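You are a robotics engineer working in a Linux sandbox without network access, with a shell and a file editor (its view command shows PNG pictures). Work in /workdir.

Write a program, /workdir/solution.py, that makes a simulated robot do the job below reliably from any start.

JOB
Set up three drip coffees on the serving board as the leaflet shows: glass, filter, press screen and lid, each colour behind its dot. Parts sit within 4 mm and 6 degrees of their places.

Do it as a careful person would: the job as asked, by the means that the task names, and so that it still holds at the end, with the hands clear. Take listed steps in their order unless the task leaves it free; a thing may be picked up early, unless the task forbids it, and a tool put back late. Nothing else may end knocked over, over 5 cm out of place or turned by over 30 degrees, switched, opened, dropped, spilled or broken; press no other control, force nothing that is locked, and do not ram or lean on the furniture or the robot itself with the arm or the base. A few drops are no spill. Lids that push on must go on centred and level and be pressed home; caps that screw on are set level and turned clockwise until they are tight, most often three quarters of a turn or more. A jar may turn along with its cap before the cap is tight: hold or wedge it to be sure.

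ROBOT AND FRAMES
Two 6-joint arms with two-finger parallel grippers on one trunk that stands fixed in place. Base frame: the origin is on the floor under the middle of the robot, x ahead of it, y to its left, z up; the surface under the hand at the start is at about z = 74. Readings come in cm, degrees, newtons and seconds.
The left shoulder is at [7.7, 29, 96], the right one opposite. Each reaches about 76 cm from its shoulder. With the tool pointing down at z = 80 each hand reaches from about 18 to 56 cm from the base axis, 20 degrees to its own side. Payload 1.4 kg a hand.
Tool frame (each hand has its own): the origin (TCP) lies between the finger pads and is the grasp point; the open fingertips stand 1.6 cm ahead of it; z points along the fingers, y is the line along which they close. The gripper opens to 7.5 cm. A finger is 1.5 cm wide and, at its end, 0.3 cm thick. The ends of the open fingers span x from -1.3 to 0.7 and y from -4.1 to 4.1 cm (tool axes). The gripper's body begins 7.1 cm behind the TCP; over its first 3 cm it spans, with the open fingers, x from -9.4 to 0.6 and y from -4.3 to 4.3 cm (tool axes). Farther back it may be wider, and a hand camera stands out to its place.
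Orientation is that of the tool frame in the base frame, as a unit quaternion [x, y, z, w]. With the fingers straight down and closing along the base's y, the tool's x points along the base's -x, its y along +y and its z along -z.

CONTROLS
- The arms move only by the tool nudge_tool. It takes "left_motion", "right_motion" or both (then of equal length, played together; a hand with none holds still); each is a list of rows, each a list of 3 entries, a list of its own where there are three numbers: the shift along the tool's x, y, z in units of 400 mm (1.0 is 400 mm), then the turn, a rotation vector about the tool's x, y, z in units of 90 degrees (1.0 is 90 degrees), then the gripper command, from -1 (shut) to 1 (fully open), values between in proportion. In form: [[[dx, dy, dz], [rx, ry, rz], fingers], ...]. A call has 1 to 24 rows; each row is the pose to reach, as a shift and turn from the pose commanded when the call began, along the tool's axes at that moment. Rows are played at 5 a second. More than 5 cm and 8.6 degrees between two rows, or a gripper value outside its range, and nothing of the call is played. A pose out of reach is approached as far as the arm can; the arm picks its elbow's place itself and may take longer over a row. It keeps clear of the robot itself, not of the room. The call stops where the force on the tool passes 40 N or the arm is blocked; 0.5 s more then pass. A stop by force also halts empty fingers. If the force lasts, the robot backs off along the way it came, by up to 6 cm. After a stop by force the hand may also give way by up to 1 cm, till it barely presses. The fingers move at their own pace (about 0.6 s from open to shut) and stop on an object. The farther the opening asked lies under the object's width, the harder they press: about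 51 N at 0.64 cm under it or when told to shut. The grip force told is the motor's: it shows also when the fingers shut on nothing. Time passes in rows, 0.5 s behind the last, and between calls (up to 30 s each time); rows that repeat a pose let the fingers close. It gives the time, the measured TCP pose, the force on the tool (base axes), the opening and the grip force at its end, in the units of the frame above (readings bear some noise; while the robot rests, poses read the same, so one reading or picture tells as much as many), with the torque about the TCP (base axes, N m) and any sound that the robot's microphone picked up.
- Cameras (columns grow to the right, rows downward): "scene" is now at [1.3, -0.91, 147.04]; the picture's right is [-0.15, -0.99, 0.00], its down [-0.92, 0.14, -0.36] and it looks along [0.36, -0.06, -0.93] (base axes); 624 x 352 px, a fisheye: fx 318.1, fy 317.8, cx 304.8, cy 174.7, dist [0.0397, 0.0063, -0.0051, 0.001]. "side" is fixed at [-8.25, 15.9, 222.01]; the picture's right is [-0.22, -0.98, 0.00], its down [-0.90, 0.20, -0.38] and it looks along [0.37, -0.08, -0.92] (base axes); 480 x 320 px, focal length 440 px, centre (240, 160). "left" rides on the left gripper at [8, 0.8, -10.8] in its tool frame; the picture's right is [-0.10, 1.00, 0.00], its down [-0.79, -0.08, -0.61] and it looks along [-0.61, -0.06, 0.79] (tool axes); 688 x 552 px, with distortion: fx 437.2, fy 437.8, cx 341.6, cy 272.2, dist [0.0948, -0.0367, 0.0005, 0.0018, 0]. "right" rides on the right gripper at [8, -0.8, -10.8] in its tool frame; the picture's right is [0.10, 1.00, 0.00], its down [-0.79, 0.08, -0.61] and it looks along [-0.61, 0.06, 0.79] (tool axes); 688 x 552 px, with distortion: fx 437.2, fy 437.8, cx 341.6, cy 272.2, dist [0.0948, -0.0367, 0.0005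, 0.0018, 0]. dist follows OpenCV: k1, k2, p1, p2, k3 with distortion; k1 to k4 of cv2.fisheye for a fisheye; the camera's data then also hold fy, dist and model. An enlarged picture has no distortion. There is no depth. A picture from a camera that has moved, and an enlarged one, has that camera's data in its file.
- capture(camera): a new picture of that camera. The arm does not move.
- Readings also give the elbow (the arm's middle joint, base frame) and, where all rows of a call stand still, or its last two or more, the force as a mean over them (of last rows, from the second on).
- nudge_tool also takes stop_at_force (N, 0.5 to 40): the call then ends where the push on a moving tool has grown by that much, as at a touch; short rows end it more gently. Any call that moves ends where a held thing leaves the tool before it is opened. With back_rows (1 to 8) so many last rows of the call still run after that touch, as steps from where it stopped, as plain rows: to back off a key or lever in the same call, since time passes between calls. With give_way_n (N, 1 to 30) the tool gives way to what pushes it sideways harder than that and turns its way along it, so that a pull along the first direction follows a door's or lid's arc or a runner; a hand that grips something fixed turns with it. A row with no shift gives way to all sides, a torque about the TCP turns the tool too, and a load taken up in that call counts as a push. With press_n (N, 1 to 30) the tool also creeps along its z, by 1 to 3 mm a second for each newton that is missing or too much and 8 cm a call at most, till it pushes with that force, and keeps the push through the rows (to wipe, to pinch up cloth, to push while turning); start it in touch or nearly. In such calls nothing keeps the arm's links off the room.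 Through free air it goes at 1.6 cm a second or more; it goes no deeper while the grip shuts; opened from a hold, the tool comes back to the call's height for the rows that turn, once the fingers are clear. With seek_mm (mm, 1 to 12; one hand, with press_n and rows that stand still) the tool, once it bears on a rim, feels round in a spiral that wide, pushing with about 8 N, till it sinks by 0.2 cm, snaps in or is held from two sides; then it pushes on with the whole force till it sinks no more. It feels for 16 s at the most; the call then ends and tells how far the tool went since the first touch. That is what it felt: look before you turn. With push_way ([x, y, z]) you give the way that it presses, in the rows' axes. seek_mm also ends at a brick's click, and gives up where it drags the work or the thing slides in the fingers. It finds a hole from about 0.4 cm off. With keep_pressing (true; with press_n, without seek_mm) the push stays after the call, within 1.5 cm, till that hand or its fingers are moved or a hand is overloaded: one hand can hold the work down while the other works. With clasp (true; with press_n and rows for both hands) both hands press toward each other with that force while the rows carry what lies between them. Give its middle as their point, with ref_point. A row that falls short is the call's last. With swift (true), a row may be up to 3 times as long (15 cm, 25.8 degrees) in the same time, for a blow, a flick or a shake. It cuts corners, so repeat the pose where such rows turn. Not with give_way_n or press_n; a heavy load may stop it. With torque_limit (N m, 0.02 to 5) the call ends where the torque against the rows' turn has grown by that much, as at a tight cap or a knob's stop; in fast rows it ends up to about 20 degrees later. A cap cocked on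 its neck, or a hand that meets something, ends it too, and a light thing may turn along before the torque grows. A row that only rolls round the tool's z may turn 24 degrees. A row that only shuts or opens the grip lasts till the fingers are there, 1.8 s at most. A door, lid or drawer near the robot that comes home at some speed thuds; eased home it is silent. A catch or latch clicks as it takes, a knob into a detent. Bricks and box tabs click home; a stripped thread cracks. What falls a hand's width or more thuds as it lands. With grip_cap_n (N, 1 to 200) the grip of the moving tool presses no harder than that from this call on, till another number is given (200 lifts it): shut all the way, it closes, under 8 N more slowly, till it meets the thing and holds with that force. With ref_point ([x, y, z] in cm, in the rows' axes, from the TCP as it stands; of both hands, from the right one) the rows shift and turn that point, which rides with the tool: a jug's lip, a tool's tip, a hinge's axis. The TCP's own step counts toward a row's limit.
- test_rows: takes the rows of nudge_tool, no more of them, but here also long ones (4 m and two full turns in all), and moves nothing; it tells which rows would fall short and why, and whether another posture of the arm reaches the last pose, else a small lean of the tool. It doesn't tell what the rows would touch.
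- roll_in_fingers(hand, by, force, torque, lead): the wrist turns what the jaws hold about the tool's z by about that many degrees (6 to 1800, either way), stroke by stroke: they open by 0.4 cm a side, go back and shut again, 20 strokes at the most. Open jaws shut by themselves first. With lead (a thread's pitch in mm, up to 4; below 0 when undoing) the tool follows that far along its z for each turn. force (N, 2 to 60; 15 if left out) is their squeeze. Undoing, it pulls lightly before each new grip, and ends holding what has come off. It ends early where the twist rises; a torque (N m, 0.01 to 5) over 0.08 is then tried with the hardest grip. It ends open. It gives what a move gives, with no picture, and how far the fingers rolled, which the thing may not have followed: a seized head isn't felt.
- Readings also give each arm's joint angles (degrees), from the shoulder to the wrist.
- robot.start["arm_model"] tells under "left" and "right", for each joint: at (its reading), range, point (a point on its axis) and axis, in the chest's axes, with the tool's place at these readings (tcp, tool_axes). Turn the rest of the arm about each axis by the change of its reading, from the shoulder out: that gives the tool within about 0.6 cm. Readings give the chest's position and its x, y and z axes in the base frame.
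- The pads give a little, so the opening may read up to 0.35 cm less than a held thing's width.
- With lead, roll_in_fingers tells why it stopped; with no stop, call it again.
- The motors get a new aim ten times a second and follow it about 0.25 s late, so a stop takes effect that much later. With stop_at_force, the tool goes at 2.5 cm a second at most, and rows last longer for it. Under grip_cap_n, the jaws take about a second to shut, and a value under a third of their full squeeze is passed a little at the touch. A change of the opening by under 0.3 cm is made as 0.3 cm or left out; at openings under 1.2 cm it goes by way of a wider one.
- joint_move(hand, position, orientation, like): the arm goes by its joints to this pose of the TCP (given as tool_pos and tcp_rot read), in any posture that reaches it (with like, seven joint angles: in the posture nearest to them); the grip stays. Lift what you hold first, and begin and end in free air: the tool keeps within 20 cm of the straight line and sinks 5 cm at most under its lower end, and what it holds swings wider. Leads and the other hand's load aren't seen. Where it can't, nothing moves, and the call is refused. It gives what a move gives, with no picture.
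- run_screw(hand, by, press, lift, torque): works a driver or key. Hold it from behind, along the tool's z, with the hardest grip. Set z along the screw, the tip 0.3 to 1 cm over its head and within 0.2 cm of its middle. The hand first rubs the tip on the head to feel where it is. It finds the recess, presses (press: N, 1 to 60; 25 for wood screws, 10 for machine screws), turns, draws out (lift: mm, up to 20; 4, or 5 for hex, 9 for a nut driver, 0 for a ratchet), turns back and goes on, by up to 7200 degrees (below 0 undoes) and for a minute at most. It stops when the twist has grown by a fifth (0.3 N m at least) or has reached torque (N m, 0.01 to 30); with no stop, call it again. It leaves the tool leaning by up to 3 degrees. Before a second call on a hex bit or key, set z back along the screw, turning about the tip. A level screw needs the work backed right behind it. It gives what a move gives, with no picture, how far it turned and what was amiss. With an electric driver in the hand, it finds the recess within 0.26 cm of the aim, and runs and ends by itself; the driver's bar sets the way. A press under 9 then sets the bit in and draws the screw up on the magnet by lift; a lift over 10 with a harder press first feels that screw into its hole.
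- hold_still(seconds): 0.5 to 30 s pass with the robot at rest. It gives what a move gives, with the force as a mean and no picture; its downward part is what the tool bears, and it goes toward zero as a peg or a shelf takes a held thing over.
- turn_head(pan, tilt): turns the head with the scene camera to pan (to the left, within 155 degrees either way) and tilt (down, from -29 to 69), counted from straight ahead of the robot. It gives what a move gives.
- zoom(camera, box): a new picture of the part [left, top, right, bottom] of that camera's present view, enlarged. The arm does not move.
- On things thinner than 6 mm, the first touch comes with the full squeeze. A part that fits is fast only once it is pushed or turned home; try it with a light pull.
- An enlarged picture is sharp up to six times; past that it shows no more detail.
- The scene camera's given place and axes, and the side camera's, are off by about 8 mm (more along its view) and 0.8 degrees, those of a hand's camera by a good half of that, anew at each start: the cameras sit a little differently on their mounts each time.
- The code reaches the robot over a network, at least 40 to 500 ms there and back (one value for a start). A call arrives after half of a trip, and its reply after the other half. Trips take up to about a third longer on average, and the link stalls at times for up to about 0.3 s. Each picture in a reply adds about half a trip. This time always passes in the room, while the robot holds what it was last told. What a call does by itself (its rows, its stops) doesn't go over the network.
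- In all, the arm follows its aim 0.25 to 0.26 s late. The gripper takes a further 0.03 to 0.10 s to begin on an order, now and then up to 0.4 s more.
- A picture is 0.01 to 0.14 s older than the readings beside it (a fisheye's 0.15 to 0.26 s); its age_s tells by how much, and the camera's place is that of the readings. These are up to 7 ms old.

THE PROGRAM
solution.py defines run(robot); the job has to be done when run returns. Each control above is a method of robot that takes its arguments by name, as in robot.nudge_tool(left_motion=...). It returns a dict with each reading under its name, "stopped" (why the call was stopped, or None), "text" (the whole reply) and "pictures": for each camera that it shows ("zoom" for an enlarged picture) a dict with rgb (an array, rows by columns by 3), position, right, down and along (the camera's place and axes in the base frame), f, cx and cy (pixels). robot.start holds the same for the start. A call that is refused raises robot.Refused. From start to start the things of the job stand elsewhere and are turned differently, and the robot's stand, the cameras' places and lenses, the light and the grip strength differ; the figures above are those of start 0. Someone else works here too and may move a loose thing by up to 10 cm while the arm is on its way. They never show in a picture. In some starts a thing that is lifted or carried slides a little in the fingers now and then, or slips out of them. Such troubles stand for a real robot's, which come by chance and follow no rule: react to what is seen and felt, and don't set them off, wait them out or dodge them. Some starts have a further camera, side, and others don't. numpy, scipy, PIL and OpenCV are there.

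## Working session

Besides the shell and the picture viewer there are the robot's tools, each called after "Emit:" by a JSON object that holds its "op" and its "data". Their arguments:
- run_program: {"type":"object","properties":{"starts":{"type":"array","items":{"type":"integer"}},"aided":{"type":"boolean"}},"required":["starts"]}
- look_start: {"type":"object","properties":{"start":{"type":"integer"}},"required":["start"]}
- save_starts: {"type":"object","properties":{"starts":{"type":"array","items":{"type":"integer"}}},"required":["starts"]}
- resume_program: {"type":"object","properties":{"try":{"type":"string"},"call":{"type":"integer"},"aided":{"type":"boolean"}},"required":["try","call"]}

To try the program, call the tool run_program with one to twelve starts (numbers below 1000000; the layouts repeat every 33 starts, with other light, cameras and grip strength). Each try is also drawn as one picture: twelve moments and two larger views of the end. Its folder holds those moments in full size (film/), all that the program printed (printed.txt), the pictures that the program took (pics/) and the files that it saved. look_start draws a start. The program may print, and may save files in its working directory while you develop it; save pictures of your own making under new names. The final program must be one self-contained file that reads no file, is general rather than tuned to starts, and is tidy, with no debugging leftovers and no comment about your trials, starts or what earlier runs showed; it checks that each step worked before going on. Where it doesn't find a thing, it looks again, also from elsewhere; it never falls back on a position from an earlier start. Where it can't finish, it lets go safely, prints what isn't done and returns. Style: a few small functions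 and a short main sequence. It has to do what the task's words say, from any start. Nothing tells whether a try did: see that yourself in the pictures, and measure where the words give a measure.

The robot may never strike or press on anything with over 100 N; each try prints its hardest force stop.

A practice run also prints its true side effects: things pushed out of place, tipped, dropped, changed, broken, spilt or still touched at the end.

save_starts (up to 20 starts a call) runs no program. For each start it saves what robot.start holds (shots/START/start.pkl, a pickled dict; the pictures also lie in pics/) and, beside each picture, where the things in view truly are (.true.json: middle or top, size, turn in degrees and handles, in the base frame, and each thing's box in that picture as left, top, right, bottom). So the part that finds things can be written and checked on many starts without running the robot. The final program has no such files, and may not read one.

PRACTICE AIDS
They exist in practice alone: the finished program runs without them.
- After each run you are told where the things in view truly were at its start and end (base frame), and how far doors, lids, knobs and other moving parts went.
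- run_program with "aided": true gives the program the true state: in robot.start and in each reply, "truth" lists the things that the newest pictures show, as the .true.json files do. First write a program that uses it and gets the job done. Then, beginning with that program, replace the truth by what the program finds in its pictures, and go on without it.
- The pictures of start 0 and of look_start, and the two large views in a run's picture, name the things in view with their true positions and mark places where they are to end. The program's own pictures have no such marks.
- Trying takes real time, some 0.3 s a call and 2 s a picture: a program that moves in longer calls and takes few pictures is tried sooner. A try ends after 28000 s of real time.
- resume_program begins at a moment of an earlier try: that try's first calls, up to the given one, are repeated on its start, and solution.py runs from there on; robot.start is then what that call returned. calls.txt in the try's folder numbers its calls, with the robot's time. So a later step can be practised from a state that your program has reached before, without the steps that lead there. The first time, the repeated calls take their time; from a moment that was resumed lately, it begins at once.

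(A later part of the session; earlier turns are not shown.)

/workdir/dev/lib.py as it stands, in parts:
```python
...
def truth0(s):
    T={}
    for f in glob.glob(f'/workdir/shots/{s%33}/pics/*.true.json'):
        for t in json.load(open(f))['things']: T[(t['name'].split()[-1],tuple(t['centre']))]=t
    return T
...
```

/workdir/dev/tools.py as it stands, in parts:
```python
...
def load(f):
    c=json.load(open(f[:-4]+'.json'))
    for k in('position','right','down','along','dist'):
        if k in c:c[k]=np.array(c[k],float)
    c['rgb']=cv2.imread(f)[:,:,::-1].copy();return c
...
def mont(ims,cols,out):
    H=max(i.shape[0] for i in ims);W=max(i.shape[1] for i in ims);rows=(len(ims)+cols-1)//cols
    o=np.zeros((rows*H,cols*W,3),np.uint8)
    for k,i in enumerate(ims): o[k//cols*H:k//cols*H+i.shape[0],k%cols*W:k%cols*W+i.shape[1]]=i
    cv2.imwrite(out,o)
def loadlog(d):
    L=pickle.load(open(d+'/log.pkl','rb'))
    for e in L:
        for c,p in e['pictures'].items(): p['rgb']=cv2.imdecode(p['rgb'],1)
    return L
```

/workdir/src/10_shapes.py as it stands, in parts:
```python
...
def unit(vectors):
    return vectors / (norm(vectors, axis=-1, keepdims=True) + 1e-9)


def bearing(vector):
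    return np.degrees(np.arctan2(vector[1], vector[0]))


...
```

```bash
cd /workdir && cat src/20_vision.py src/30_survey.py
```

```text
# ---------------------------------------------------------------- matching outlines to pictures

Match = namedtuple("Match", "motion share count")


def camera_pose(picture):
    axes = np.transpose([picture["right"], picture["down"], picture["along"]])
    return pose_of(picture["position"], Rotation.from_matrix(axes).as_matrix())


def to_pixels(picture, points):
    """Pixels of points given in the camera's own frame."""
    depth = np.maximum(points[..., 2], 1e-3)
    x, y = points[..., 0] / depth, points[..., 1] / depth
    r2 = x * x + y * y + 1e-12
    if picture.get("model") == "fisheye":
        angle = np.arctan(np.sqrt(r2))
        gain = angle * np.polyval([*picture["dist"][::-1], 1], angle ** 2) / np.sqrt(r2)
        x, y = x * gain, y * gain
    elif "dist" in picture:
        k1, k2, p1, p2, k3 = picture["dist"]
        gain = np.polyval([k3, k2, k1, 1], np.minimum(r2, 1.5))
        x, y = (x * gain + 2 * p1 * x * y + p2 * (r2 + 2 * x * x),
                y * gain + 2 * p2 * x * y + p1 * (r2 + 2 * y * y))
    return np.stack([x * picture["f"] + picture["cx"],
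                     y * picture.get("fy", picture["f"]) + picture["cy"]], -1)


def sample(image, pixels):
    pixels = pixels.astype(np.float32)
    return cv2.remap(image, pixels[..., 0], pixels[..., 1], cv2.INTER_LINEAR, borderMode=cv2.BORDER_REPLICATE)


class View:
    """A picture, the pose of its camera, and the pixels that the gripper leaves free."""

    def __init__(self, picture, pose):
        self.picture, self.pose = picture, pose
        self.image = cv2.GaussianBlur(picture["rgb"].astype(np.float32), (0, 0), 0.8)
        self.free = np.pad(np.ones(np.subtract(self.image.shape[:2], 6), np.uint8), 3)

    @property
    def eye(self):
        return self.pose[:3, 3]

    def pixels(self, points):
        return to_pixels(self.picture, apply(inv(self.pose), points))

    def scale(self, point):
        """Pixels per cm at a point."""
        return self.picture["f"] / max(apply(inv(self.pose), point)[2], 1.0)

    def shows(self, points):
        return sample(self.free, self.pixels(points)[None])[0] > 0

    def outline(self, things, others=()):
        """The edge samples of the things that no thing hides, with their pixels and normals."""
        found = []
        for thing in things:
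            edges = thing.edges(self.eye)
            for other in (*things, *others):
                edges = edges[~other.hides(edges[:, :3], self.eye, -0.04 if other is thing else 0.12)]
            found.append(edges)
        return np.vstack(found)

    def trace(self, edges):
        """Pixels of edge samples, and the unit normals that point to their left."""
        pixels = self.pixels(edges[:, :3])
        along = unit(self.pixels(edges[:, :3] + 0.01 * edges[:, 3:6]) - pixels)
        return pixels, along[:, ::-1] * [1, -1]

    @cached_property
    def edge_maps(self):
        """Edge evidence at half size for 16 directions: darker that way, then either way."""
        small = cv2.pyrDown(self.image)
        level = cv2.GaussianBlur(small.mean(2), (0, 0), 3)[..., None] + 40
        gx, gy = (cv2.Sobel(small, -1, *d) / level for d in ((1, 0), (0, 1)))
        maps = np.zeros((32, *small.shape[:2]), np.float32)
        for k, angle in enumerate(np.arange(16) * np.pi / 8):
            across = gx * np.float32(np.cos(angle)) + gy * np.float32(np.sin(angle))
            slant = norm(gy * np.float32(np.cos(angle)) - gx * np.float32(np.sin(angle)), axis=2)
            for index, step in ((k, -across.sum(2) / 3 ** 0.5), (k + 16, norm(across, axis=2))):
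                step = np.maximum(step - slant, 0)
                maps[index] = cv2.dilate(step / (step + 0.5), np.ones((3, 3)))
        maps[:, self.free[::2, ::2] == 0] = 0.15
        return maps

    def best_shift(self, edges, reach):
        """Score and pixel shift of the best overlay of the edges within reach pixels."""
        pixels, normals = self.trace(edges)
        normals = normals * np.where(edges[:, 6:] < 0, -1, 1)
        kinds = np.round(np.arctan2(normals[:, 1], normals[:, 0]) * 8 / np.pi).astype(int) % 16
        half = int(reach / 2) + 1
        _, height, width = self.edge_maps.shape
        total = np.full((2 * half + 1, 2 * half + 1), 0.15 * len(edges), np.float32)
        for kind, (x, y) in zip(kinds + 16 * (edges[:, 6] == 0), np.round(pixels / 2).astype(int) - half):
            x0, y0, x1, y1 = max(x, 0), max(y, 0), min(x + len(total), width), min(y + len(total), height)
            if x0 < x1 and y0 < y1:
                total[y0 - y:y1 - y, x0 - x:x1 - x] += self.edge_maps[kind, y0:y1, x0:x1] - 0.15
        _, score, _, at = cv2.minMaxLoc(cv2.blur(total, (2, 2)) + total)
        return score / 2 / max(len(edges), 1), 2.0 * (np.array(at) - half)

    def nearest_edges(self, edges, reach):
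        """For each sample: pixels along its normal to the likeliest edge, and that edge's contrast."""
        pixels, normals = self.trace(edges)
        offsets = np.arange(-reach - 1.5, reach + 1.6, 0.5)
        lines = pixels[:, None] + offsets[:, None] * normals[:, None]
        along = normals[:, None, ::-1] * [1, -1]
        profile = sum(sample(self.image, lines + k * along) for k in (-1.5, 0, 1.5)) / 3
        step = (profile[:, :-4] - profile[:, 4:]) / (profile.mean((1, 2))[:, None, None] + 40)
        side = edges[:, 6:]
        step = np.where(side == 0, norm(step, axis=2), side * step.sum(2) / 3 ** 0.5)
        before, middle, after, offsets = step[:, :-2], step[:, 1:-1], step[:, 2:], offsets[3:-3]
        peaks = np.where((middle > before) & (middle >= after), np.maximum(middle, 0), 0)
        best = np.arange(len(edges)), (np.sqrt(peaks) * np.exp(-(offsets / reach) ** 2)).argmax(1)
        fine = 0.25 * (before - after) / np.minimum(before - 2 * middle + after, -1e-6)
        return offsets[best[1]] + np.clip(fine[best], -0.5, 0.5), peaks[best]

    def colour_at(self, points):
        """Name of the colour that most of the points show, or "" if there is none."""
        rgb = sample(self.image, self.pixels(points)[None])
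        hue, saturation, _ = cv2.cvtColor(rgb, cv2.COLOR_RGB2HSV)[0].T
        shares = {name: np.mean((abs((hue - at + 180) % 360 - 180) < 20) & (saturation > 0.4))
                  for name, at in HUES.items()}
        name = max(shares, key=shares.get)
        return name if shares[name] > 0.5 else ""


def refine(view, things, others, motion, spread, reaches=(4, 3, 2, 1.5, 1.5)):
    """Move the things as one body till their outline lies on the picture's edges.

    spread tells how far off the things may be: cm along x, y, z and degrees about them.
    """
    origin = things[0].place
    share = count = 0
    for reach in reaches:
        edges = view.outline([thing.moved(motion) for thing in things], others)
        edges = edges[view.shows(edges[:, :3])] if len(edges) else edges
        count = len(edges)
        if count < 15:
            return Match(motion, 0.0, count)
        offsets, contrast = view.nearest_edges(edges, reach)
        pixels, normals = view.trace(edges)
        slopes = np.transpose([((view.pixels(edges[:, :3] + 0.01 * axis) - pixels) * normals).sum(1) / 0.01
                               for axis in np.eye(3)])
        pivot = apply(motion, origin)
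        slopes = np.c_[slopes, np.radians(np.cross(edges[:, :3] - pivot, slopes))]
        gone = np.r_[pivot - origin, Rotation.from_matrix(motion[:3, :3]).as_rotvec(degrees=True)]
        prior, step = 1 / np.square(spread), np.zeros(6)
        for _ in range(6):
            weights = contrast / (contrast + 0.1) / (1 + ((offsets - slopes @ step) / (reach / 3)) ** 2)
            step = np.linalg.solve(slopes.T * weights @ slopes + np.diag(prior),
                                   slopes.T * weights @ offsets - prior * gone)
        motion = about(pivot, turn(step[3:]), step[:3]) @ motion
        share = np.mean(contrast / (contrast + 0.05) * np.exp(-((offsets - slopes @ step) / 1.0) ** 2))
    return Match(motion, share, count)


def locate(view, things, others=(), reach=2.0, depth=1.5, lean=4.0, spread=None):
    """Search for the things around where they are thought to be, then refine the best guesses.

    They may be reach cm off across the view, depth cm along it, and lean by lean degrees.
    """
    edges = view.outline(things, others)
    middle = np.median(edges[:, :3], axis=0) if len(things) > 1 else things[0].place + 2 * UP
    edges = edges[::len(edges) // 250 + 1]
    ray, scale = unit(middle - view.eye), view.scale(middle)
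    level = unit(np.cross(ray, UP))
    guesses = []
    for far, pitch, roll in product(steps(depth, 0.5), steps(lean, 3.0), steps(lean, 4.0)):
        motion = about(middle, turn(pitch * level + roll * ray), far * ray)
        moved = np.c_[apply(motion, edges[:, :3]), edges[:, 3:6] @ motion[:3, :3].T, edges[:, 6]]
        score, shift = view.best_shift(moved, reach * scale)
        aim = middle + view.pose[:3, :2] @ shift / scale
        swing = turn(np.degrees(np.cross(ray, unit(aim - view.eye))))
        guesses.append((score, about(view.eye, swing) @ motion))
    guesses.sort(key=lambda guess: -guess[0])
    spread = spread or [max(reach, depth)] * 3 + [max(lean, 0.3)] * 3
    return max((refine(view, things, others, motion, spread) for _, motion in guesses[:5]),
               key=lambda match: match.share)


def steps(limit, step):
    count = int(np.ceil(limit / step - 0.3))
    return step * np.arange(-count, count + 1)


# ---------------------------------------------------------------- the table, seen from the head

UPRIGHT = [3, 3, 0.02, 0.1, 0.1, 0.1]
CELLS = np.array(list(product(np.arange(24, 84, 6.0), np.arange(-66, 67, 6.0), [TABLE])))


def find_board(view):
    """The board as the view's uncorrected camera places it, or None."""
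    guesses = []
    for x, y, yaw in product((40, 50, 60), (-12, 0, 12), range(-24, 25, 3)):
        board = Thing("board", pose_of((x, y, TABLE), turn(yaw * UP)))
        scale = view.scale(board.place)
        score, shift = view.best_shift(board.edges(view.eye)[::4], 7 * scale)
        ray = board.place + view.pose[:3, :2] @ shift / scale - view.eye
        guesses.append((score, board.moved(pose_of(view.eye + ray * (TABLE - view.eye[2]) / ray[2] - board.place))))
    board = max(guesses, key=lambda guess: guess[0])[1]
    match = locate(view, [board], reach=1.5, depth=3, lean=2)
    return board.moved(match.motion) if match.share > 0.35 else None


def shown_colour(view, part):
    """The colour of a filter's wall or of a lid's top."""
    toward = bearing(apply(inv(part.pose), view.eye))
    spots = (ring(2.7, 3.0, toward=toward, span=100) if part.kind == "filter"
             else ring(2.0, 1.17, toward=toward, span=270))
    return view.colour_at(apply(part.pose, spots[:, :3]))


def candidates(view, kind, cells):
    """Parts of a kind that may stand on the table in these cells, with how well each fits."""
    for cell in cells:
        part = Thing(kind, pose_of(cell))
        scale = view.scale(cell)
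        score, shift = view.best_shift(view.outline([part])[::2], 3.8 * scale)
        if score > 0.2:
            match = refine(view, [part], (), pose_of(view.pose[:3, :2] @ shift / scale), UPRIGHT)
            part = part.moved(match.motion)
            if kind in ("filter", "lid"):
                part.colour = shown_colour(view, part)
                if not part.colour:
                    continue
            yield match.share, part, score
```

```bash
cd /workdir && cat dev/lib.py dev/tools.py dev/base.py dev/geo.py tmp/s1.py tmp/kin.py tmp/mont.py; ls dev tmp runs
```

```text
import sys,glob;sys.path.insert(0,'/workdir/dev')
from tools import *
for _f in sorted(glob.glob('/workdir/src/[0-8]*.py')): exec(compile(open(_f).read(),_f,'exec'),globals())
def truth0(s):
    T={}
    for f in glob.glob(f'/workdir/shots/{s%33}/pics/*.true.json'):
        for t in json.load(open(f))['things']: T[(t['name'].split()[-1],tuple(t['centre']))]=t
    return T
def overlay(view,things,others=(),out=400,pad=15,flip=True):
    e=view.outline(things,others);u=view.pixels(e[:,:3]);u=u[view.shows(e[:,:3])]
    if len(u)==0:u=np.array([[0,0],[600,500]])
    m=(u.max(0)+u.min(0))/2
    return crop(view.picture['rgb'],*m,np.ptp(u,axis=0).max()/2+pad,out,u,flip)
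import numpy as np,cv2,json,pickle,glob,os
from scipy.spatial.transform import Rotation as Rot
np.set_printoptions(precision=2,suppress=True,linewidth=170)
def load(f):
    c=json.load(open(f[:-4]+'.json'))
    for k in('position','right','down','along','dist'):
        if k in c:c[k]=np.array(c[k],float)
    c['rgb']=cv2.imread(f)[:,:,::-1].copy();return c
def axes(c):
    R=np.array([c['right'],c['down'],c['along']]).T
    u,_,v=np.linalg.svd(R);return u@v
def projc(c,X):
    x,y=X[...,0]/X[...,2],X[...,1]/X[...,2]
    if c.get('model')=='fisheye':
        r=np.hypot(x,y)+1e-9;t=np.arctan(r);k=c['dist']
        f=t*(1+k[0]*t**2+k[1]*t**4+k[2]*t**6+k[3]*t**8)/r;x,y=x*f,y*f
    elif c.get('model')=='radial':
        k1,k2,p1,p2,k3=c['dist'];r2=x*x+y*y;f=1+k1*r2+k2*r2**2+k3*r2**3
        x,y=x*f+2*p1*x*y+p2*(r2+2*x*x),y*f+p1*(r2+2*y*y)+2*p2*x*y
    return np.stack([x*c['f']+c['cx'],y*c.get('fy',c['f'])+c['cy']],-1)
def proj(c,P): return projc(c,(np.asarray(P,float)-c['position'])@axes(c))
def circle(r,z,c=(0,0),n=90):
    a=np.linspace(0,2*np.pi,n,endpoint=False)
    return np.c_[c[0]+r*np.cos(a),c[1]+r*np.sin(a),np.full(n,z)]
def crop(im,cx,cy,h,out=500,pts=None,flip=False):
    s=out/(2*h);M=np.array([[s,0,-(cx-h)*s],[0,s,-(cy-h)*s]])
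    o=cv2.warpAffine(np.ascontiguousarray(im[:,:,::-1]),M,(out,out),flags=cv2.INTER_CUBIC)
    if pts is not None:
        for p in pts:
            q=M@[p[0],p[1],1]
            if np.all(np.abs(q)<5000): cv2.circle(o,(int(q[0]*16),int(q[1]*16)),14,(0,255,0),-1,cv2.LINE_AA,4)
    return o[::-1,::-1].copy() if flip else o
def mont(ims,cols,out):
    H=max(i.shape[0] for i in ims);W=max(i.shape[1] for i in ims);rows=(len(ims)+cols-1)//cols
    o=np.zeros((rows*H,cols*W,3),np.uint8)
    for k,i in enumerate(ims): o[k//cols*H:k//cols*H+i.shape[0],k%cols*W:k%cols*W+i.shape[1]]=i
    cv2.imwrite(out,o)
def loadlog(d):
    L=pickle.load(open(d+'/log.pkl','rb'))
    for e in L:
        for c,p in e['pictures'].items(): p['rgb']=cv2.imdecode(p['rgb'],1)
    return L
import numpy as np, cv2, pickle
from scipy.spatial.transform import Rotation as Rot
np.set_printoptions(precision=2,suppress=True,linewidth=160)
def Rtool(psi,th):
    return Rot.from_euler('ZY',[psi,180-th],degrees=True).as_matrix()
class Rig:
    def __init__(s,robot):
        s.robot=robot; s.last=robot.start; s.n=0; s.log=[]
        s.cmd={h:s.pose(h) for h in('left','right')}; s.grip={'left':1.0,'right':1.0}
    def pose(s,h):
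        return np.array(s.last[h+'_tool_pos']),Rot.from_quat(s.last[h+'_tcp_rot']).as_matrix()
    def call(s,name,tag='',**k):
        r=getattr(s.robot,name)(**k); s.n+=1
        if 'left_tool_pos' in r: s.last=r
        e={a:b for a,b in s.last.items() if a not in('pictures','text','truth','arm_model')}
        e.update(n=s.n,name=name,tag=tag,truth=r.get('truth'),cmd=dict(s.cmd),pics=list(r.get('pictures',{})))
        e['pictures']={c:dict(p,rgb=cv2.imencode('.png',p['rgb'])[1]) for c,p in r.get('pictures',{}).items()}
        s.log.append(e)
        if r.get('stopped'): print(s.n,name,'STOPPED',r['stopped'])
        return r
    def save(s): pickle.dump(s.log,open('log.pkl','wb'))
    def go(s,h,p,R,grip=None,step=3.5,hold=1,say=True,**k):
        p=np.array(p,float);p0,R0=s.cmd[h]
        if grip is not None: s.grip[h]=grip
        d=R0.T@(p-p0); w=Rot.from_matrix(R0.T@R).as_rotvec(degrees=True)
        n=int(np.ceil(max(np.linalg.norm(d)/step,np.linalg.norm(w)/7,1)))
        if n+hold>24:
            r=s.go(h,(p+p0)/2,R0@Rot.from_rotvec(w/2,degrees=True).as_matrix(),step=step,hold=0,say=False,**k)
            return s.go(h,p,R,step=step,hold=hold,say=say,**k)
        rows=[[list(d*f/40),list(w*f/90),s.grip[h]] for f in list(np.arange(1,n+1)/n)+[1]*hold]
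        s.cmd[h]=(p,R)
        r=s.call('nudge_tool',**{h+'_motion':rows},**k)
        if say: s.say(h)
        return r
    def say(s,h):
        p,R=s.cmd[h];P,Q=s.pose(h)
        print(s.n,'t',s.last['t'],h,'cmd',p,'err',P-p,'rot',Rot.from_matrix(Q@R.T).as_rotvec(degrees=True),'F',s.last[h+'_ft_force'],'gap',s.last[h+'_finger_gap'],s.last[h+'_finger_force'])
    def zoom_at(s,cam,P,half,base=None,tag=''):
        c=s.campic[cam] if base is None else base
        u=project(c,np.array([P],float))[0]
        H,W=c['rgb'].shape[:2]
        x=float(np.clip(u[0],half,W-half));y=float(np.clip(u[1],half,H-half))
        return s.call('zoom',tag=tag,camera=cam,box=[x-half,y-half,x+half,y+half])
def project(c,P):
    X=(P-c['position'])@np.array([c['right'],c['down'],c['along']]).T
    x,y=X[:,0]/X[:,2],X[:,1]/X[:,2]
    if c.get('model')=='fisheye':
        r=np.hypot(x,y)+1e-9;t=np.arctan(r);k=c['dist']
        f=t*(1+k[0]*t**2+k[1]*t**4+k[2]*t**6+k[3]*t**8)/r;x,y=x*f,y*f
    elif c.get('model')=='radial':
        k1,k2,p1,p2,k3=c['dist'];r2=x*x+y*y;f=1+k1*r2+k2*r2**2+k3*r2**3
        x,y=x*f+2*p1*x*y+p2*(r2+2*x*x),y*f+p1*(r2+2*y*y)+2*p2*x*y
    return np.c_[x*c['f']+c['cx'],y*c.get('fy',c['f'])+c['cy']]
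"""bundle fit of part dimensions"""
import sys;sys.path.insert(0,'/workdir/dev')
from tools import *
from scipy.optimize import least_squares
def ring(r,z,c=(0,0),n=96):
    a=np.linspace(0,2*np.pi,n,endpoint=False)
    return np.c_[c[0]+r*np.cos(a),c[1]+r*np.sin(a),np.full(n,z)],np.c_[-np.sin(a),np.cos(a),0*a]
def seg(a,b,n):
    a,b=np.array(a,float),np.array(b,float)
    return a+np.linspace(.04,.96,n)[:,None]*(b-a),np.tile((b-a)/np.linalg.norm(b-a),(n,1))
def wall(r0,z0,r1,z1,eye,n=20):
    re=r0+(r1-r0)*(eye[2]-z0)/(z1-z0);d=np.arccos(np.clip(re/np.hypot(*eye[:2]),-1,1));a=np.arctan2(eye[1],eye[0])
    return [seg([r0*np.cos(b),r0*np.sin(b),z0],[r1*np.cos(b),r1*np.sin(b),z1],n) for b in(a-d,a+d)]
def inside(poly,r,z):
    m=np.zeros((1000,500),np.uint8);cv2.fillPoly(m,[np.round(np.array(poly)*100+[0,50]).astype(np.int32)],1)
    return m[np.clip((z*100+50).astype(int),0,999),np.clip((r*100).astype(int),0,499)]>0
def visible(poly,P,eye):
    d=eye-P;d/=np.linalg.norm(d,axis=1)[:,None]
    Q=P[:,None]+d[:,None]*np.arange(.08,9,.05)[None,:,None]
    return inside(poly,np.hypot(Q[...,0],Q[...,1]),Q[...,2]).sum(1)<2
def search(img,u,n,rng):
    t=np.arange(-rng-1,rng+1.01,.5)
    X=(u[:,None]+t[None,:,None]*n[:,None]).astype(np.float32)
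    tan=np.c_[-n[:,1],n[:,0]].astype(np.float32)[:,None]
    pr=sum(cv2.remap(img,(X+k*tan)[...,0],(X+k*tan)[...,1],cv2.INTER_LINEAR,borderMode=cv2.BORDER_REPLICATE) for k in(-1.5,0,1.5))/3
    g=np.linalg.norm(pr[:,2:]-pr[:,:-2],axis=2);t=t[1:-1]
    pk=(g[:,1:-1]>=g[:,2:])&(g[:,1:-1]>g[:,:-2])
    s=np.where(pk,g[:,1:-1]*np.exp(-.5*(t[1:-1]/(rng*.7))**2),0);i=s.argmax(1)+1;k=np.arange(len(u))
    a,b,c=g[k,i-1],g[k,i],g[k,i+1]
    return t[i]+.25*(a-c)/np.minimum(a-2*b+c,-1e-6)*(s.max(1)>0),np.where(s.max(1)>0,b,0)
def prep(c,s=.8): return cv2.GaussianBlur(np.sqrt(c['rgb'].astype(np.float32)*255),(0,0),s)
def bundle(model,g0,free,views,rngs=(6,4,3,2,2),dof=5,show=None):
    """views: (cam, R, t) object pose in the read world"""
    g=dict(g0);V=[[c,prep(c,1.2 if c['f']>600 else .8),R.copy(),np.array(t,float)] for c,R,t in views]
    for it,rng in enumerate(rngs):
        obs=[]
        for c,img,R,t in V:
            eye=R.T@(c['position']-t);P,T,vis,lab=model(g,eye,True)
            u=proj(c,P@R.T+t);v=proj(c,(P+.01*T)@R.T+t)-u;v/=np.linalg.norm(v,axis=1)[:,None];n=np.c_[v[:,1],-v[:,0]]
            H,W=img.shape[:2];vis&=(u>4).all(1)&(u<[W-4,H-4]).all(1)
            k=max(1,c['f']/np.linalg.norm(eye)/30)
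            d,s=search(img,u,n,rng*k);vis&=s>2
            obs.append((eye,vis,u+d[:,None]*n,n,np.sqrt(np.minimum(s,15)/15)/k,lab,d))
        fr=free if it>=1 else []
        def unpack(x):
            gg=dict(g);gg.update({k:g[k]+x[i] for i,k in enumerate(fr)});x=x[len(fr):].reshape(-1,dof)
            return gg,[(R@Rot.from_rotvec(np.r_[y[3:],0][:3]*.1).as_matrix(),t+y[:3]) for y,(c,_,R,t) in zip(x,V)]
        def res(x):
            gg,ps=unpack(x);o=[x*.05]
            for (R,t),(eye,vis,q,n,w,_,_),(c,*_) in zip(ps,obs,V):
                P=model(gg,eye,False)[vis];o.append(((proj(c,P@R.T+t)-q[vis])*n[vis]).sum(1)*w[vis])
            return np.concatenate(o)
        sol=least_squares(res,np.zeros(len(fr)+dof*len(V)),loss='cauchy',f_scale=max(.3,rng/8),max_nfev=15)
        g,ps=unpack(sol.x)
        for v,(R,t) in zip(V,ps): v[2],v[3]=R,t
    print({k:round(float(v),3) for k,v in g.items()},'med',np.median(np.abs(sol.fun)))
    ims=[]
    for c,img,R,t in V:
        eye=R.T@(c['position']-t);P,T,vis,lab=model(g,eye,True);u=proj(c,P@R.T+t)[vis];H,W=img.shape[:2];u=u[(u>0).all(1)&(u<[W,H]).all(1)]
        m=(u.max(0)+u.min(0))/2;ims.append(crop(c['rgb'],*m,np.ptp(u,axis=0).max()/2+10,show or 400,u,True))
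        print('  t',t,'up',np.degrees(R[:2,2]), 'yaw %.2f'%np.degrees(np.arctan2(R[1,0],R[0,0])))
    return g,V,ims
def lathe(fn):
    def model(g,eye,full):
        poly,rings,walls=fn(g);parts=[ring(*r) for r in rings]+[s for w in walls for s in wall(*w,eye)]
        P=np.vstack([p for p,_ in parts])
        if not full:return P
        return P,np.vstack([t for _,t in parts]),visible(poly,P,eye) if poly else np.ones(len(P),bool),None
    return model
def coarse(model,g,c,R,t,span=40):
    img=prep(c,1.2);gx,gy=cv2.Sobel(img,-1,1,0),cv2.Sobel(img,-1,0,1);best=(-1,)
    A=axes(c);D=np.linalg.norm(t-c['position']);k=c['f']/437
    for dz in np.arange(-1.5,1.6,.3):
        tt=t+dz*(t-c['position'])/D;P,T,vis,_=model(g,R.T@(c['position']-tt),True);P,T=P[vis],T[vis]
        u=proj(c,P@R.T+tt);v=proj(c,(P+.01*T)@R.T+tt)-u;v/=np.linalg.norm(v,axis=1)[:,None]
        s=np.arange(-span,span+1,2)*k;S=np.stack(np.meshgrid(s,s),-1).reshape(-1,2)
        X=(u[None]+S[:,None]).astype(np.float32)
        a=cv2.remap(gx,X[...,0],X[...,1],1);b=cv2.remap(gy,X[...,0],X[...,1],1)
        sc=np.minimum(np.linalg.norm(a*v[None,:,1:]-b*v[None,:,:1],axis=2),60).mean(1);i=sc.argmax()
        if sc[i]>best[0]:best=(sc[i],tt+A[:,:2]@S[i]*((tt-c['position'])@A[:,2])/c['f'])
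    return best[1]
exec(open('dev/lib.py').read())
import time
for s in(5,9,15,17,27,31):
    L=loadlog(f'runs/006_start{s}');pics=[e['pictures']['zoom'] for e in L if e['tag']=='survey']
    t0=time.time()
    v=View(pics[1],camera_pose(pics[1]));b=find_board(v)
    print(s,'board',b.place,np.degrees(b.pose[:2,2]),bearing(b.pose[:3,0]),'t',time.time()-t0)
    tilt=turn(np.degrees(np.cross(b.pose[:3,2],UP)));fix=about(v.eye,tilt);fix=pose_of(UP*(TABLE-apply(fix,b.place)[2]))@fix
    b=b.moved(fix);print('  ',b.place)
    views=[View(p,fix@camera_pose(p)) for p in pics]
    own=np.argmin([np.abs(v.pixels(CELLS)-312).max(1) for v in views],0)
    T=truth0(s)
    for kind in SHAPES:
        C=sorted([c for i,v in enumerate(views) for c in candidates(v,kind,CELLS[own==i])],key=lambda c:-c[0]);K=[]
        for c in C:
            if all(norm(c[1].place-k[1].place)>3 for k in K):K.append(c)
        o=''
        for sh,p,sc in K[:5]:
            d=min((p.place[:2]-k[1][:2] for k in T if k[0]==kind),key=norm)
            o+=f' {sh:.2f}/{sc:.2f} {p.colour[:1]}'+(f'{d}' if norm(d)<3 else f' FALSE{p.place[:2].round()}')
        print('  ',kind,len(C),o)
    print('  t',time.time()-t0)
import numpy as np,pickle
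from scipy.spatial.transform import Rotation as Rot
from scipy.optimize import least_squares
st=pickle.load(open('/workdir/shots/0/start.pkl','rb'))
J=[0,1,3,4,5,6]
def fk(m,q):
    R=np.eye(3);t=np.zeros(3);pts=[];axs=[]
    for k,j in enumerate(J):
        a=np.array(m['axis'][j]);p=np.array(m['point'][j]);a=a/np.linalg.norm(a)
        pts.append(R@p+t);axs.append(R@a)
        Rj=Rot.from_rotvec(a*np.radians(q[k]-m['at'][j])).as_matrix()
        t=t+R@(p-Rj@p);R=R@Rj
    return R@m['tcp']+t+[0,0,96],R@np.array(m['tool_axes']).T,np.array(pts)+[0,0,96],np.array(axs)
def Rtool(psi,th):
    return Rot.from_euler('ZY',[psi,180-th],degrees=True).as_matrix()
def ik(m,p,R,q0=None):
    lo=np.array([m['range'][j][0] for j in J]);hi=np.array([m['range'][j][1] for j in J])
    q=np.array([m['at'][j] for j in J]) if q0 is None else q0.copy()
    for it in range(60):
        P,Q,pts,axs=fk(m,q)
        e=np.r_[p-P,20*Rot.from_matrix(R@Q.T).as_rotvec()]
        if np.abs(e).max()<0.01:break
        Jm=np.vstack([np.cross(axs,P-pts).T,20*axs.T])
        d=np.linalg.solve(Jm.T@Jm+1.0*np.eye(6),Jm.T@e)
        d*=min(1,0.4/np.abs(d).max())
        q=np.clip(q+np.degrees(d),lo,hi)
    return q,np.linalg.norm(e)
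if __name__=='__main__':
    m=st['arm_model']['left']
    print(Rtool(0,30).round(2))
    for q3 in (2,10,20,30,60,94,120,175):
        q=np.array([0,13,q3,0,90,0.]);P,Q,pts,_=fk(m,q);print(q3,np.linalg.norm(pts[3]-pts[1]),P.round(1),Q[:,2].round(2))
    for z in (77,90):
      print('z',z,'rows: heading rel radial, cols tilt')
      ths=(-45,-30,-15,0,15,25,35,45,55)
      print('    ',ths)
      for psi in (0,20,45,70,90,110,120,135,150):
        row=[]
        for th in ths:
            best=0;q0=np.array([0,13,94,72,90,0.]);
            ok=[]
            for r in np.arange(30,78,2.):
                q,e=ik(m,np.array([6+r,30,z]),Rtool(psi,th),q0)
                if e<0.1 and q[2]>25: ok.append(r);q0=q
            row.append(f'{min(ok):.0f}-{max(ok):.0f}' if ok else '  -  ')
        print('%4d'%psi,*row)
import sys,cv2,numpy as np,os
# mont.py out cols scale files...
out,cols,sc=sys.argv[1],int(sys.argv[2]),float(sys.argv[3])
ims=[]
for f in sys.argv[4:]:
    im=cv2.imread(f); im=cv2.resize(im,None,fx=sc,fy=sc,interpolation=cv2.INTER_AREA if sc<1 else cv2.INTER_CUBIC)
    cv2.putText(im,os.path.basename(f)[:-4],(3,14),0,0.5,(0,0,255),1); ims.append(im)
H=max(i.shape[0] for i in ims);W=max(i.shape[1] for i in ims)
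rows=(len(ims)+cols-1)//cols
o=np.zeros((rows*H,cols*W,3),np.uint8)
for k,i in enumerate(ims): o[k//cols*H:k//cols*H+i.shape[0],k%cols*W:k%cols*W+i.shape[1]]=i
cv2.imwrite(out,o)
dev:
base.py
e1.py
e2.py
e3.py
geo.py
lib.py
tools.py

runs:
003_start2
004_start2
005_start2
006_start15
006_start17
006_start27
006_start31
006_start5
006_start9

tmp:
a.py
f1.py
f2.py
g1.py
g2.py
g3.py
kin.py
m.png
m2.png
mont.py
s1.py
scenes0.png
scenes1.png
scenes2.png
sum.py
```

View /workdir/start0/pics/000_scene.png

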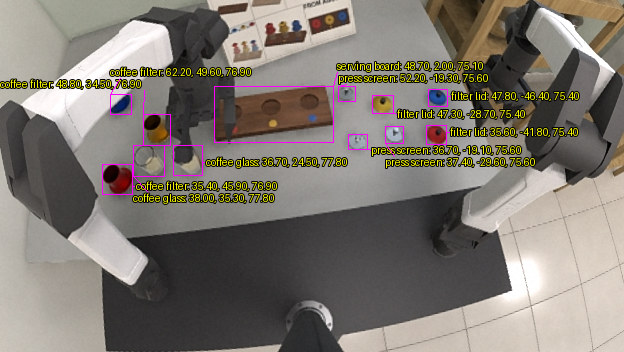

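```bash
cd /workdir && cat dev/e2.py dev/e3.py; cat tmp/f2.py; ls runs/005_start2 runs/005_start2/pics | head -60; python3 -c "
import pickle
st=pickle.load(open('shots/0/start.pkl','rb'))
print([k for k in st])
print({k:(v if k!='rgb' else v.shape) for k,v in st['pictures']['left'].items()})
print(st['arm_model']['left'])
"
```

```text
def run(robot):
    g=Rig(robot)
    r=g.call('turn_head',pan=0,tilt=62)
    sc=g.call('capture',camera='scene',tag='scene')['pictures']['scene']
    g.zoom_at('scene',[48.7,2,76],75,sc,tag='board')
    for y in(-8,2,12): g.zoom_at('scene',[48.7,y,76],32,sc,tag='board')
    home={'left':([25,38,97],Rtool(0,25)),'right':([25,-38,97],Rtool(0,25))}
    for name,h,P,z,mid in (('glass','left',(44.0,24.8),79.5,-1.8),('filter','left',(44.9,45.7),78.3,-1.4),('screen','right',(35.6,-18.2),77.4,-1.6),('lid','right',(43.7,-39.1),77.0,-1.5)):
        o='right' if h=='left' else 'left';sg=1 if h=='left' else -1
        sh=np.array([6,30*sg]);d=np.array(P)-sh;psi=np.degrees(np.arctan2(d[1],d[0]));u=d/np.linalg.norm(d)
        R=Rtool(psi,25)
        g.go(h,[*(P-u*0),93],R,grip=1)
        g.go(h,[*P,z],R,step=2)
        g.call('capture',camera=h,tag=name+' pre')
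        g.go(h,[*P,z],R,grip=-1,hold=6,grip_cap_n=20)
        g.call('capture',camera=h,tag=name+' shut')
        g.go(h,[*P,93],R,step=2)
        g.call('capture',camera=h,tag=name+' up')
        g.go(h,[35,6*sg,97],Rtool(-20*sg,25))
        for th,dz,back in((53,0,9),(70,-3,9),(35,3,9)):
            v=np.array([np.cos(np.radians(70)),sg*np.sin(np.radians(70)),0])
            g.go(o,np.array([35,6*sg,97+mid+dz-.5])-v*back,Rtool(70*sg,th))
            c=g.call('capture',camera=o,tag=name+' seen')['pictures'][o]
            g.zoom_at(o,[35,6*sg,97+mid],110 if h=='left' else 85,c,tag=name+' zoom')
        g.go(o,*home[o])
        g.go(h,[*P,93],R)
        g.go(h,[*P,z],R,step=2)
        g.go(h,[*P,z],R,grip=1,hold=4)
        g.go(h,[*P,93],R,step=2)
        g.go(h,*home[h])
    g.save()
def run(robot):
    g=Rig(robot)
    for h,s in(('left',1),('right',-1)):
        g.go(h,[22,48*s,98],Rtool(40*s,10),step=4.5,say=False)
    r=g.call('turn_head',pan=0,tilt=58)
    sc=g.call('capture',camera='scene',tag='scene')['pictures']['scene']
    for P,half in(([50,38,76],105),([50,0,76],105),([50,-38,76],105)):
        g.zoom_at('scene',P,half,sc,tag='survey')
    g.call('capture',camera='left',tag='park');g.call('capture',camera='right',tag='park')
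    g.save()
import sys;sys.path.insert(0,'dev')
from geo import *
import geo
ZK=[1.45,.5,-.5,-1.5,-2.5,-3.8,-5.2];ZI=[1.3,.3,-1,-2.5,-4]
def outline(g,gap):
    out=[(g['tx'],g['ty'],1.6)]+[(g['ox'] if k<1 else g['ox']+g['oxs']*(1.5-z),g['o%d'%k],z) for k,z in enumerate(ZK)][::1]
    inn=[(g['tx'],g['ty2'],1.6)]+[(g['i%d'%k],g['iy']+g['iys']*(1.3-z),z) for k,z in enumerate(ZI)]
    return np.array(out[::-1]+inn)+[0,gap/2,0]
def mk(gap):
    def model(g,eye,full):
        o=outline(g,gap);parts=[]
        for s in(1,-1):
            q=o*[1,s,1];parts+=[seg(a,b,8) for a,b in zip(q,q[1:])]
        P=np.vstack([p for p,_ in parts])
        return P if not full else (P,np.vstack([t for _,t in parts]),np.ones(len(P),bool),None)
    return model
g=dict(tx=.6,ty=.27,ty2=.08,ox=.65,oxs=0,iy=0,iys=0)
g.update({'o%d'%k:v for k,v in enumerate([.33,.48,.68,.95,1.35,1.9,2.35])});g.update({'i%d'%k:v for k,v in enumerate([-.75,-1.6,-2.7,-3.9,-5.2])})
V=[]
def add(c,st,h,grp):
    p=np.array(st[h+'_tool_pos']);R=Rot.from_quat(st[h+'_tcp_rot']).as_matrix()
    c=dict(c);s=1 if h=='left' else -1
    c['position']=np.array([8,.8*s,-10.8]);c['right'],c['down'],c['along']=np.array([[-.098*s,.995,0],[-.787,-.077*s,-.612],[-.609,-.06*s,.791]])
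    V.append(dict(c=c,img=cv2.GaussianBlur(c['rgb'].astype(np.float32),(0,0),.8),m=mk(st[h+'_finger_gap']),grp=grp,gap=st[h+'_finger_gap']))
for s in range(0,33):
    st=pickle.load(open(f'shots/{s}/start.pkl','rb'))
    for h in('left','right'): add(st['pictures'][h],st,h,(s,h))
L=loadlog('runs/005_start2')
for e in L:
    if e['tag'].endswith(('up','pre')):
        h=list(e['pictures'])[0];add(e['pictures'][h],e,h,(2,h))
L4=pickle.load(open('runs/004_start2/log.pkl','rb'));add(load('runs/004_start2/pics/010_left.png'),L4[8],'left',(2,'left'))
G={}
for v in V:
    if v['grp'] not in G: G[v['grp']]=np.r_[coarse(v['m'],g,v['c'],np.eye(3),np.zeros(3),36),0,0,0]
def X(x,P): 
    return Rot.from_rotvec(x[3:],degrees=True).apply(P)+x[:3]
keys=[k for k in g]
for it,rng in enumerate((8,6,5,4,3,2,2,2,1.5,1.5)):
    for v in V:
        P,T,vis,_=v['m'](g,None,True);x=G[v['grp']];c=v['c']
        u=proj(c,X(x,P));t=proj(c,X(x,P+.01*T))-u;t/=np.linalg.norm(t,axis=1)[:,None];n=np.c_[t[:,1],-t[:,0]]
        d,s=search(v['img'],u,n,rng);vis=(s>4)&(u>4).all(1)&(u<[684,548]).all(1)
        v['o']=(vis,u+d[:,None]*n,n,4 if v['grp'][0]==2 else 1)
    def r1(v,g,x):
        vis,q,n,w=v['o'];return ((proj(v['c'],X(x,v['m'](g,None,False)[vis]))-q[vis])*n[vis]).sum(1)
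    for k in G:
        vs=[v for v in V if v['grp']==k]
        G[k]=least_squares(lambda x:np.concatenate([r1(v,g,x) for v in vs]+[x*[1,1,1,2,2,2]*.5]),G[k],loss='cauchy',f_scale=rng/4,max_nfev=8).x
    m=np.median(list(G.values()),0)
    if it<8:
        for k in G:G[k]=G[k]-m*[1,0,1,0,1,0]
    sol=least_squares(lambda y:np.concatenate([r1(v,dict(zip(keys,y)),G[v['grp']])*v['o'][3]**.5 for v in V]+[(y-np.array(list(g.values())))*10]),list(g.values()),loss='cauchy',f_scale=rng/4,max_nfev=4)
    g=dict(zip(keys,sol.x));print(it,m,np.median(np.abs(sol.fun)))
print(outline(g,0).round(3).tolist());print(np.std(list(G.values()),0),np.abs(list(G.values())).max(0))
for h in('left','right'):print(h,np.mean([x for k,x in G.items() if k[1]==h],0))
ims=[]
for v in V[:2]+V[66:68]+V[-3:]+V[20:21]:
    u=proj(v['c'],X(G[v['grp']],v['m'](g,None,False)));ims.append(crop(v['c']['rgb'],344,330,250 if v['gap']>3 else 150,450,u))
mont(ims,4,'tmp/m.png')
runs/005_start2:
calls.txt
film
film.png
log.pkl
pics
printed.txt
solution.py

runs/005_start2/pics:
000_left.json
000_left.png
000_right.json
000_right.png
000_scene.json
000_scene.png
000_side.json
000_side.png
002_scene.json
002_scene.png
003_zoom.json
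003_zoom.png
004_zoom.json
004_zoom.png
005_zoom.json
005_zoom.png
006_zoom.json
006_zoom.png
010_left.json
010_left.png
013_left.json
013_left.png
015_left.json
015_left.png
019_right.json
019_right.png
020_zoom.json
020_zoom.png
023_right.json
023_right.png
024_zoom.json
024_zoom.png
026_right.json
026_right.png
027_zoom.json
027_zoom.png
040_left.json
040_left.png
042_left.json
042_left.png
045_left.json
045_left.png
049_right.json
049_right.png
050_zoom.json
050_zoom.png
052_right.json
052_right.png
053_zoom.json
053_zoom.png
['stopped', 'text', 't', 'left_tool_pos', 'left_tcp_rot', 'left_ft_force', 'left_wrist_torque', 'left_finger_gap', 'left_finger_force', 'left_joint angles', 'left_elbow', 'right_tool_pos', 'right_tcp_rot', 'right_ft_force', 'right_wrist_torque', 'right_finger_gap', 'right_finger_force', 'right_joint angles', 'right_elbow', 'chest position', 'chest axes', 'head pan, tilt', 'pictures', 'arm_model']
{'position': array([ 22.64,  14.39, 106.75]), 'right': array([0.1005, 0.9949, 0.0017]), 'down': array([ 0.7839, -0.0802,  0.6156]), 'along': array([ 0.6127, -0.0606, -0.7881]), 'f': 437.2, 'cx': 341.6, 'cy': 272.2, 'fy': 437.8, 'dist': array([ 0.0948, -0.0367,  0.0005,  0.0018,  0.    ]), 'model': 'radial', 'age_s': 0.113, 'rgb': (552, 688, 3)}
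{'at': [29.51, 13.18, 0.0, 94.15, 72.4, 90.16, 29.43], 'range': [[-148.0, 173.0], [-88.0, 118.0], [0.0, 0.0], [2.0, 175.0], [-88.0, 88.0], [2.0, 178.0], [-118.0, 118.0]], 'point': [[6.0, 30.0, -4.09], [7.74, 29.01, 0.0], [7.74, 29.01, 0.0], [12.98, 26.05, 25.7], [34.89, 13.65, 24.13], [38.36, 11.69, 16.75], [34.94, 13.63, 13.2]], 'axis': [[0.0, 0.0, -1.0], [0.4925, 0.8703, 0.0], [0.0, 0.0, 0.0], [0.4925, 0.8703, 0.0], [0.4925, 0.8703, 0.0], [0.8703, -0.4925, 0.0045], [-0.0053, -0.0002, 1.0]], 'slides': [False, False, False, False, False, False, False], 'tcp': [30.61, 13.64, 0.08], 'tool_axes': [[-1.0, 0.0013, -0.0053], [0.0013, 1.0, 0.0002], [0.0053, 0.0002, -1.0]]}
```

```bash
cd /workdir && cat > tmp/v.py <<'E'
exec(open('dev/lib.py').read())
L=loadlog('runs/005_start2')
ims=[]
for e in L:
    if e['tag'].endswith(('pre','up')):
        p=list(e['pictures'].values())[0];ims.append(cv2.resize(p['rgb'][::-1,::-1,::-1],None,fx=.6,fy=.6,interpolation=cv2.INTER_AREA))
mont(ims,4,'tmp/m.png')
E
python3 tmp/v.py
```

```text
(no output)
```

View /workdir/tmp/m.png

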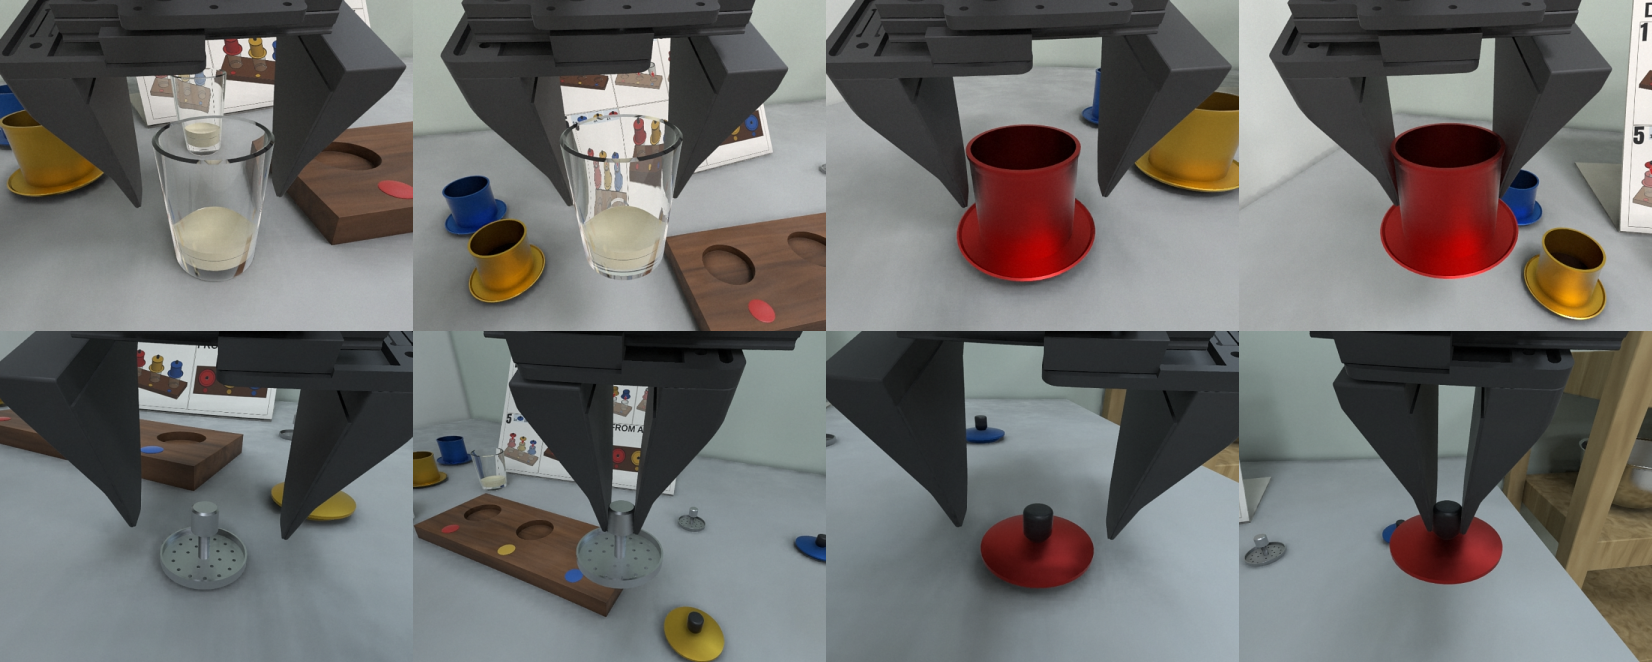

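```bash
cd /workdir && cat > tmp/r1.py <<'E'
exec(open('dev/lib.py').read())
def R(psi,th): return Rotation.from_euler('ZY',[psi,180-th],degrees=True).as_matrix()
def stretch(side,p,Rm):
    ax=np.array([6,30*side,96.]);W=p+Rm@[-4.4,0,-16.67];u=unit((W-ax)*[1,1,0]);n=np.cross(UP,u)
    z=Rm[:,2];J4=W-7.38*unit(z-n*(z@n));return norm(J4-ax-2*u)
def mint(side,p,lim=50.6):
    psi=bearing(np.array(p)-[6,30*side,0])
    for t in range(0,80):
        if stretch(side,np.array(p,float),R(psi,t))<lim:return t
    return 99
Z=dict(glass=5.5,filter=4.3,screen=2.9,lid=2.6)
for s in range(33):
    T=truth0(s);o=f'{s:2d} '
    for k in Z:
        ps=sorted([(mint(1 if k in('glass','filter') else -1,(c[0],c[1],74+Z[k]+3)),mint(-1 if k in('glass','filter') else 1,(c[0],c[1],74+Z[k]+3))) for (n,c) in T if n==k])
        o+=k[:2]+' '+' '.join(f'{a:2d}' if b>=a else f'{a}/{b}' for a,b in ps).ljust(11)+'| '
    b=[c for n,c in T if n=='board']
    if b:
        b=b[0];o+=f'{b[:2]} L'+str([mint(1,(b[0]+1,b[1]+y,90)) for y in(10.5,0,-10.5)])+' R'+str([mint(-1,(b[0]+1,b[1]+y,92)) for y in(10.5,0,-10.5)])
    print(o)
for s in(0,1,2,3):
    T=truth0(s);P=np.array([c[:2] for n,c in T if n in Z]);D=norm(P[:,None]-P,axis=2)+99*np.eye(len(P));print(np.sort(D.min(1)))
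E
python3 tmp/r1.py
```

```text
 0 gl  0  0  0   | fi  0  0 29   | sc  0  0  0   | li  0  0  0   | (48.7, 2.0) L[6, 17, 31] R[39, 24, 12]
 1 gl  0  0  0   | fi  0  0 21   | sc  0  0  0   | li  0  0  0   | (48.7, 2.0) L[6, 17, 31] R[39, 24, 12]
 2 gl  0  0 19   | fi  0  6 34   | sc  0  0 32   | li  0  0 33   | 
 3 gl  0  0  2   | fi  0  6 12   | sc  0  0 18   | li  0  0  2   | (48.7, 2.0) L[6, 17, 31] R[39, 24, 12]
 4 gl  0  0  0   | fi  0  2 34   | sc  0  0 22   | li  0  0 34   | (48.7, 2.0) L[6, 17, 31] R[39, 24, 12]
 5 gl  0  2 28   | fi  0  8 54   | sc  0  0 31   | li  0  0 34   | 
 6 gl  0  0  0   | fi  0  6 13   | sc  0  0 21   | li  0  0  9   | (48.7, -3.0) L[11, 24, 39] R[32, 18, 7]
 7 gl  0  0  3   | fi  0 23 28   | sc  0  4 20   | li  0  0  0   | (48.7, 2.0) L[6, 17, 31] R[39, 24, 12]
 8 gl  0  0  3   | fi  0  4 43   | sc  0  0  3   | li  0  4  5   | (48.7, 2.0) L[6, 17, 31] R[39, 24, 12]
 9 gl  0  6 27   | fi  0  0  0   | sc  0  0  3   | li  0  0  7   | (48.7, -8.0) L[17, 31, 47] R[25, 12, 3]
10 gl  0  0 18   | fi  0  6 34   | sc  0  0  0   | li  0 23 35   | (48.7, -8.0) L[17, 31, 47] R[25, 12, 3]
11 gl  0  0 18   | fi  0  5 15   | sc  0  0  0   | li  0  3  5   | (48.7, 2.0) L[6, 17, 31] R[39, 24, 12]
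12 gl  0  0  0   | fi  0 14 21   | sc  0  0  2   | li  0  8 30   | 
13 gl  0  0 12   | fi  0 21 30   | sc  0  0 15   | li  0  0 37   | 
14 gl  0  0 15   | fi  0  0 29   | sc  0  0 13   | li  0  5 34   | (48.7, -8.0) L[17, 31, 47] R[25, 12, 3]
15 gl  0  0 11   | fi  0  9 16   | sc  0  0 27   | li  0  2 23   | 
16 gl  0  0 10   | fi  0 33 34   | sc  0  0 21   | li  0  0 15   | (48.7, -8.0) L[17, 31, 47] R[25, 12, 3]
17 gl  0  0  0   | fi  0 42 48   | sc  0  0 16   | li  0 27 35   | 
18 gl  0  0 17   | fi  0  4 25   | sc  0  0 13   | li  0  6 40   | 
19 gl  0  0  0   | fi  0 25 30   | sc  0  0  0   | li  0  0 31   | (48.7, 2.0) L[6, 17, 31] R[39, 24, 12]
20 gl  0  0 27   | fi  0  1 30   | sc  0  0  3   | li  0  5 21   | (48.7, 2.0) L[6, 17, 31] R[39, 24, 12]
21 gl  0  0  2   | fi  0 20 27   | sc  0  0  6   | li  0 18 20   | (48.7, 2.0) L[6, 17, 31] R[39, 24, 12]
22 gl  0  0 10   | fi  0 12 38   | sc  0  0  0   | li  0  0 14   | (48.7, 2.0) L[6, 17, 31] R[39, 24, 12]
23 gl  0  0  0   | fi  0  6 19   | sc  0  0  8   | li  0  8 10   | 
24 gl  0  0 15   | fi  0  8 41   | sc  0  0  3   | li  0  0  3   | (48.7, 2.0) L[6, 17, 31] R[39, 24, 12]
25 gl  0  0 12   | fi  0 10 18   | sc  0  0  6   | li  0  0 20   | (53.7, -3.0) L[21, 33, 47] R[40, 27, 18]
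26 gl  0  0 17   | fi  0  5 13   | sc  0  0  6   | li  0  0  5   | (48.7, 2.0) L[6, 17, 31] R[39, 24, 12]
27 gl  0  0 24   | fi  0 12 14   | sc  0  0  6   | li  0  9 45   | (53.7, -3.0) L[21, 33, 47] R[40, 27, 18]
28 gl  0  0  0   | fi  0 28 30   | sc  0  0 17   | li  0  6  7   | (48.7, 2.0) L[6, 17, 31] R[39, 24, 12]
29 gl  0  0 16   | fi  0  8 13   | sc  0  0  7   | li  0  4 13   | 
30 gl  0  0 22   | fi  0 18 29   | sc  0  0  3   | li  0  7 30   | 
31 gl  0  0  6   | fi  0 13 13   | sc  0  0 12   | li  0 19 48   | 
32 gl  0  0  0   | fi  0  8 17   | sc  0  0  3   | li  0  0  6   | (48.7, 2.0) L[6, 17, 31] R[39, 24, 12]
[ 9.94  9.94 10.52 10.6  10.83 10.83 10.88 10.91 11.48 12.33 13.04 20.19]
[ 8.22  8.22  9.75  9.75 12.18 12.18 12.81 14.78 14.81 15.68 16.19 16.55]
[10.2  10.2  12.21 12.71 12.71 13.23 13.23 14.23 14.47 14.81 18.17 18.17]
[ 8.88  8.88 10.36 10.36 10.47 11.02 11.02 12.62 12.73 12.8  14.85 19.12]
```

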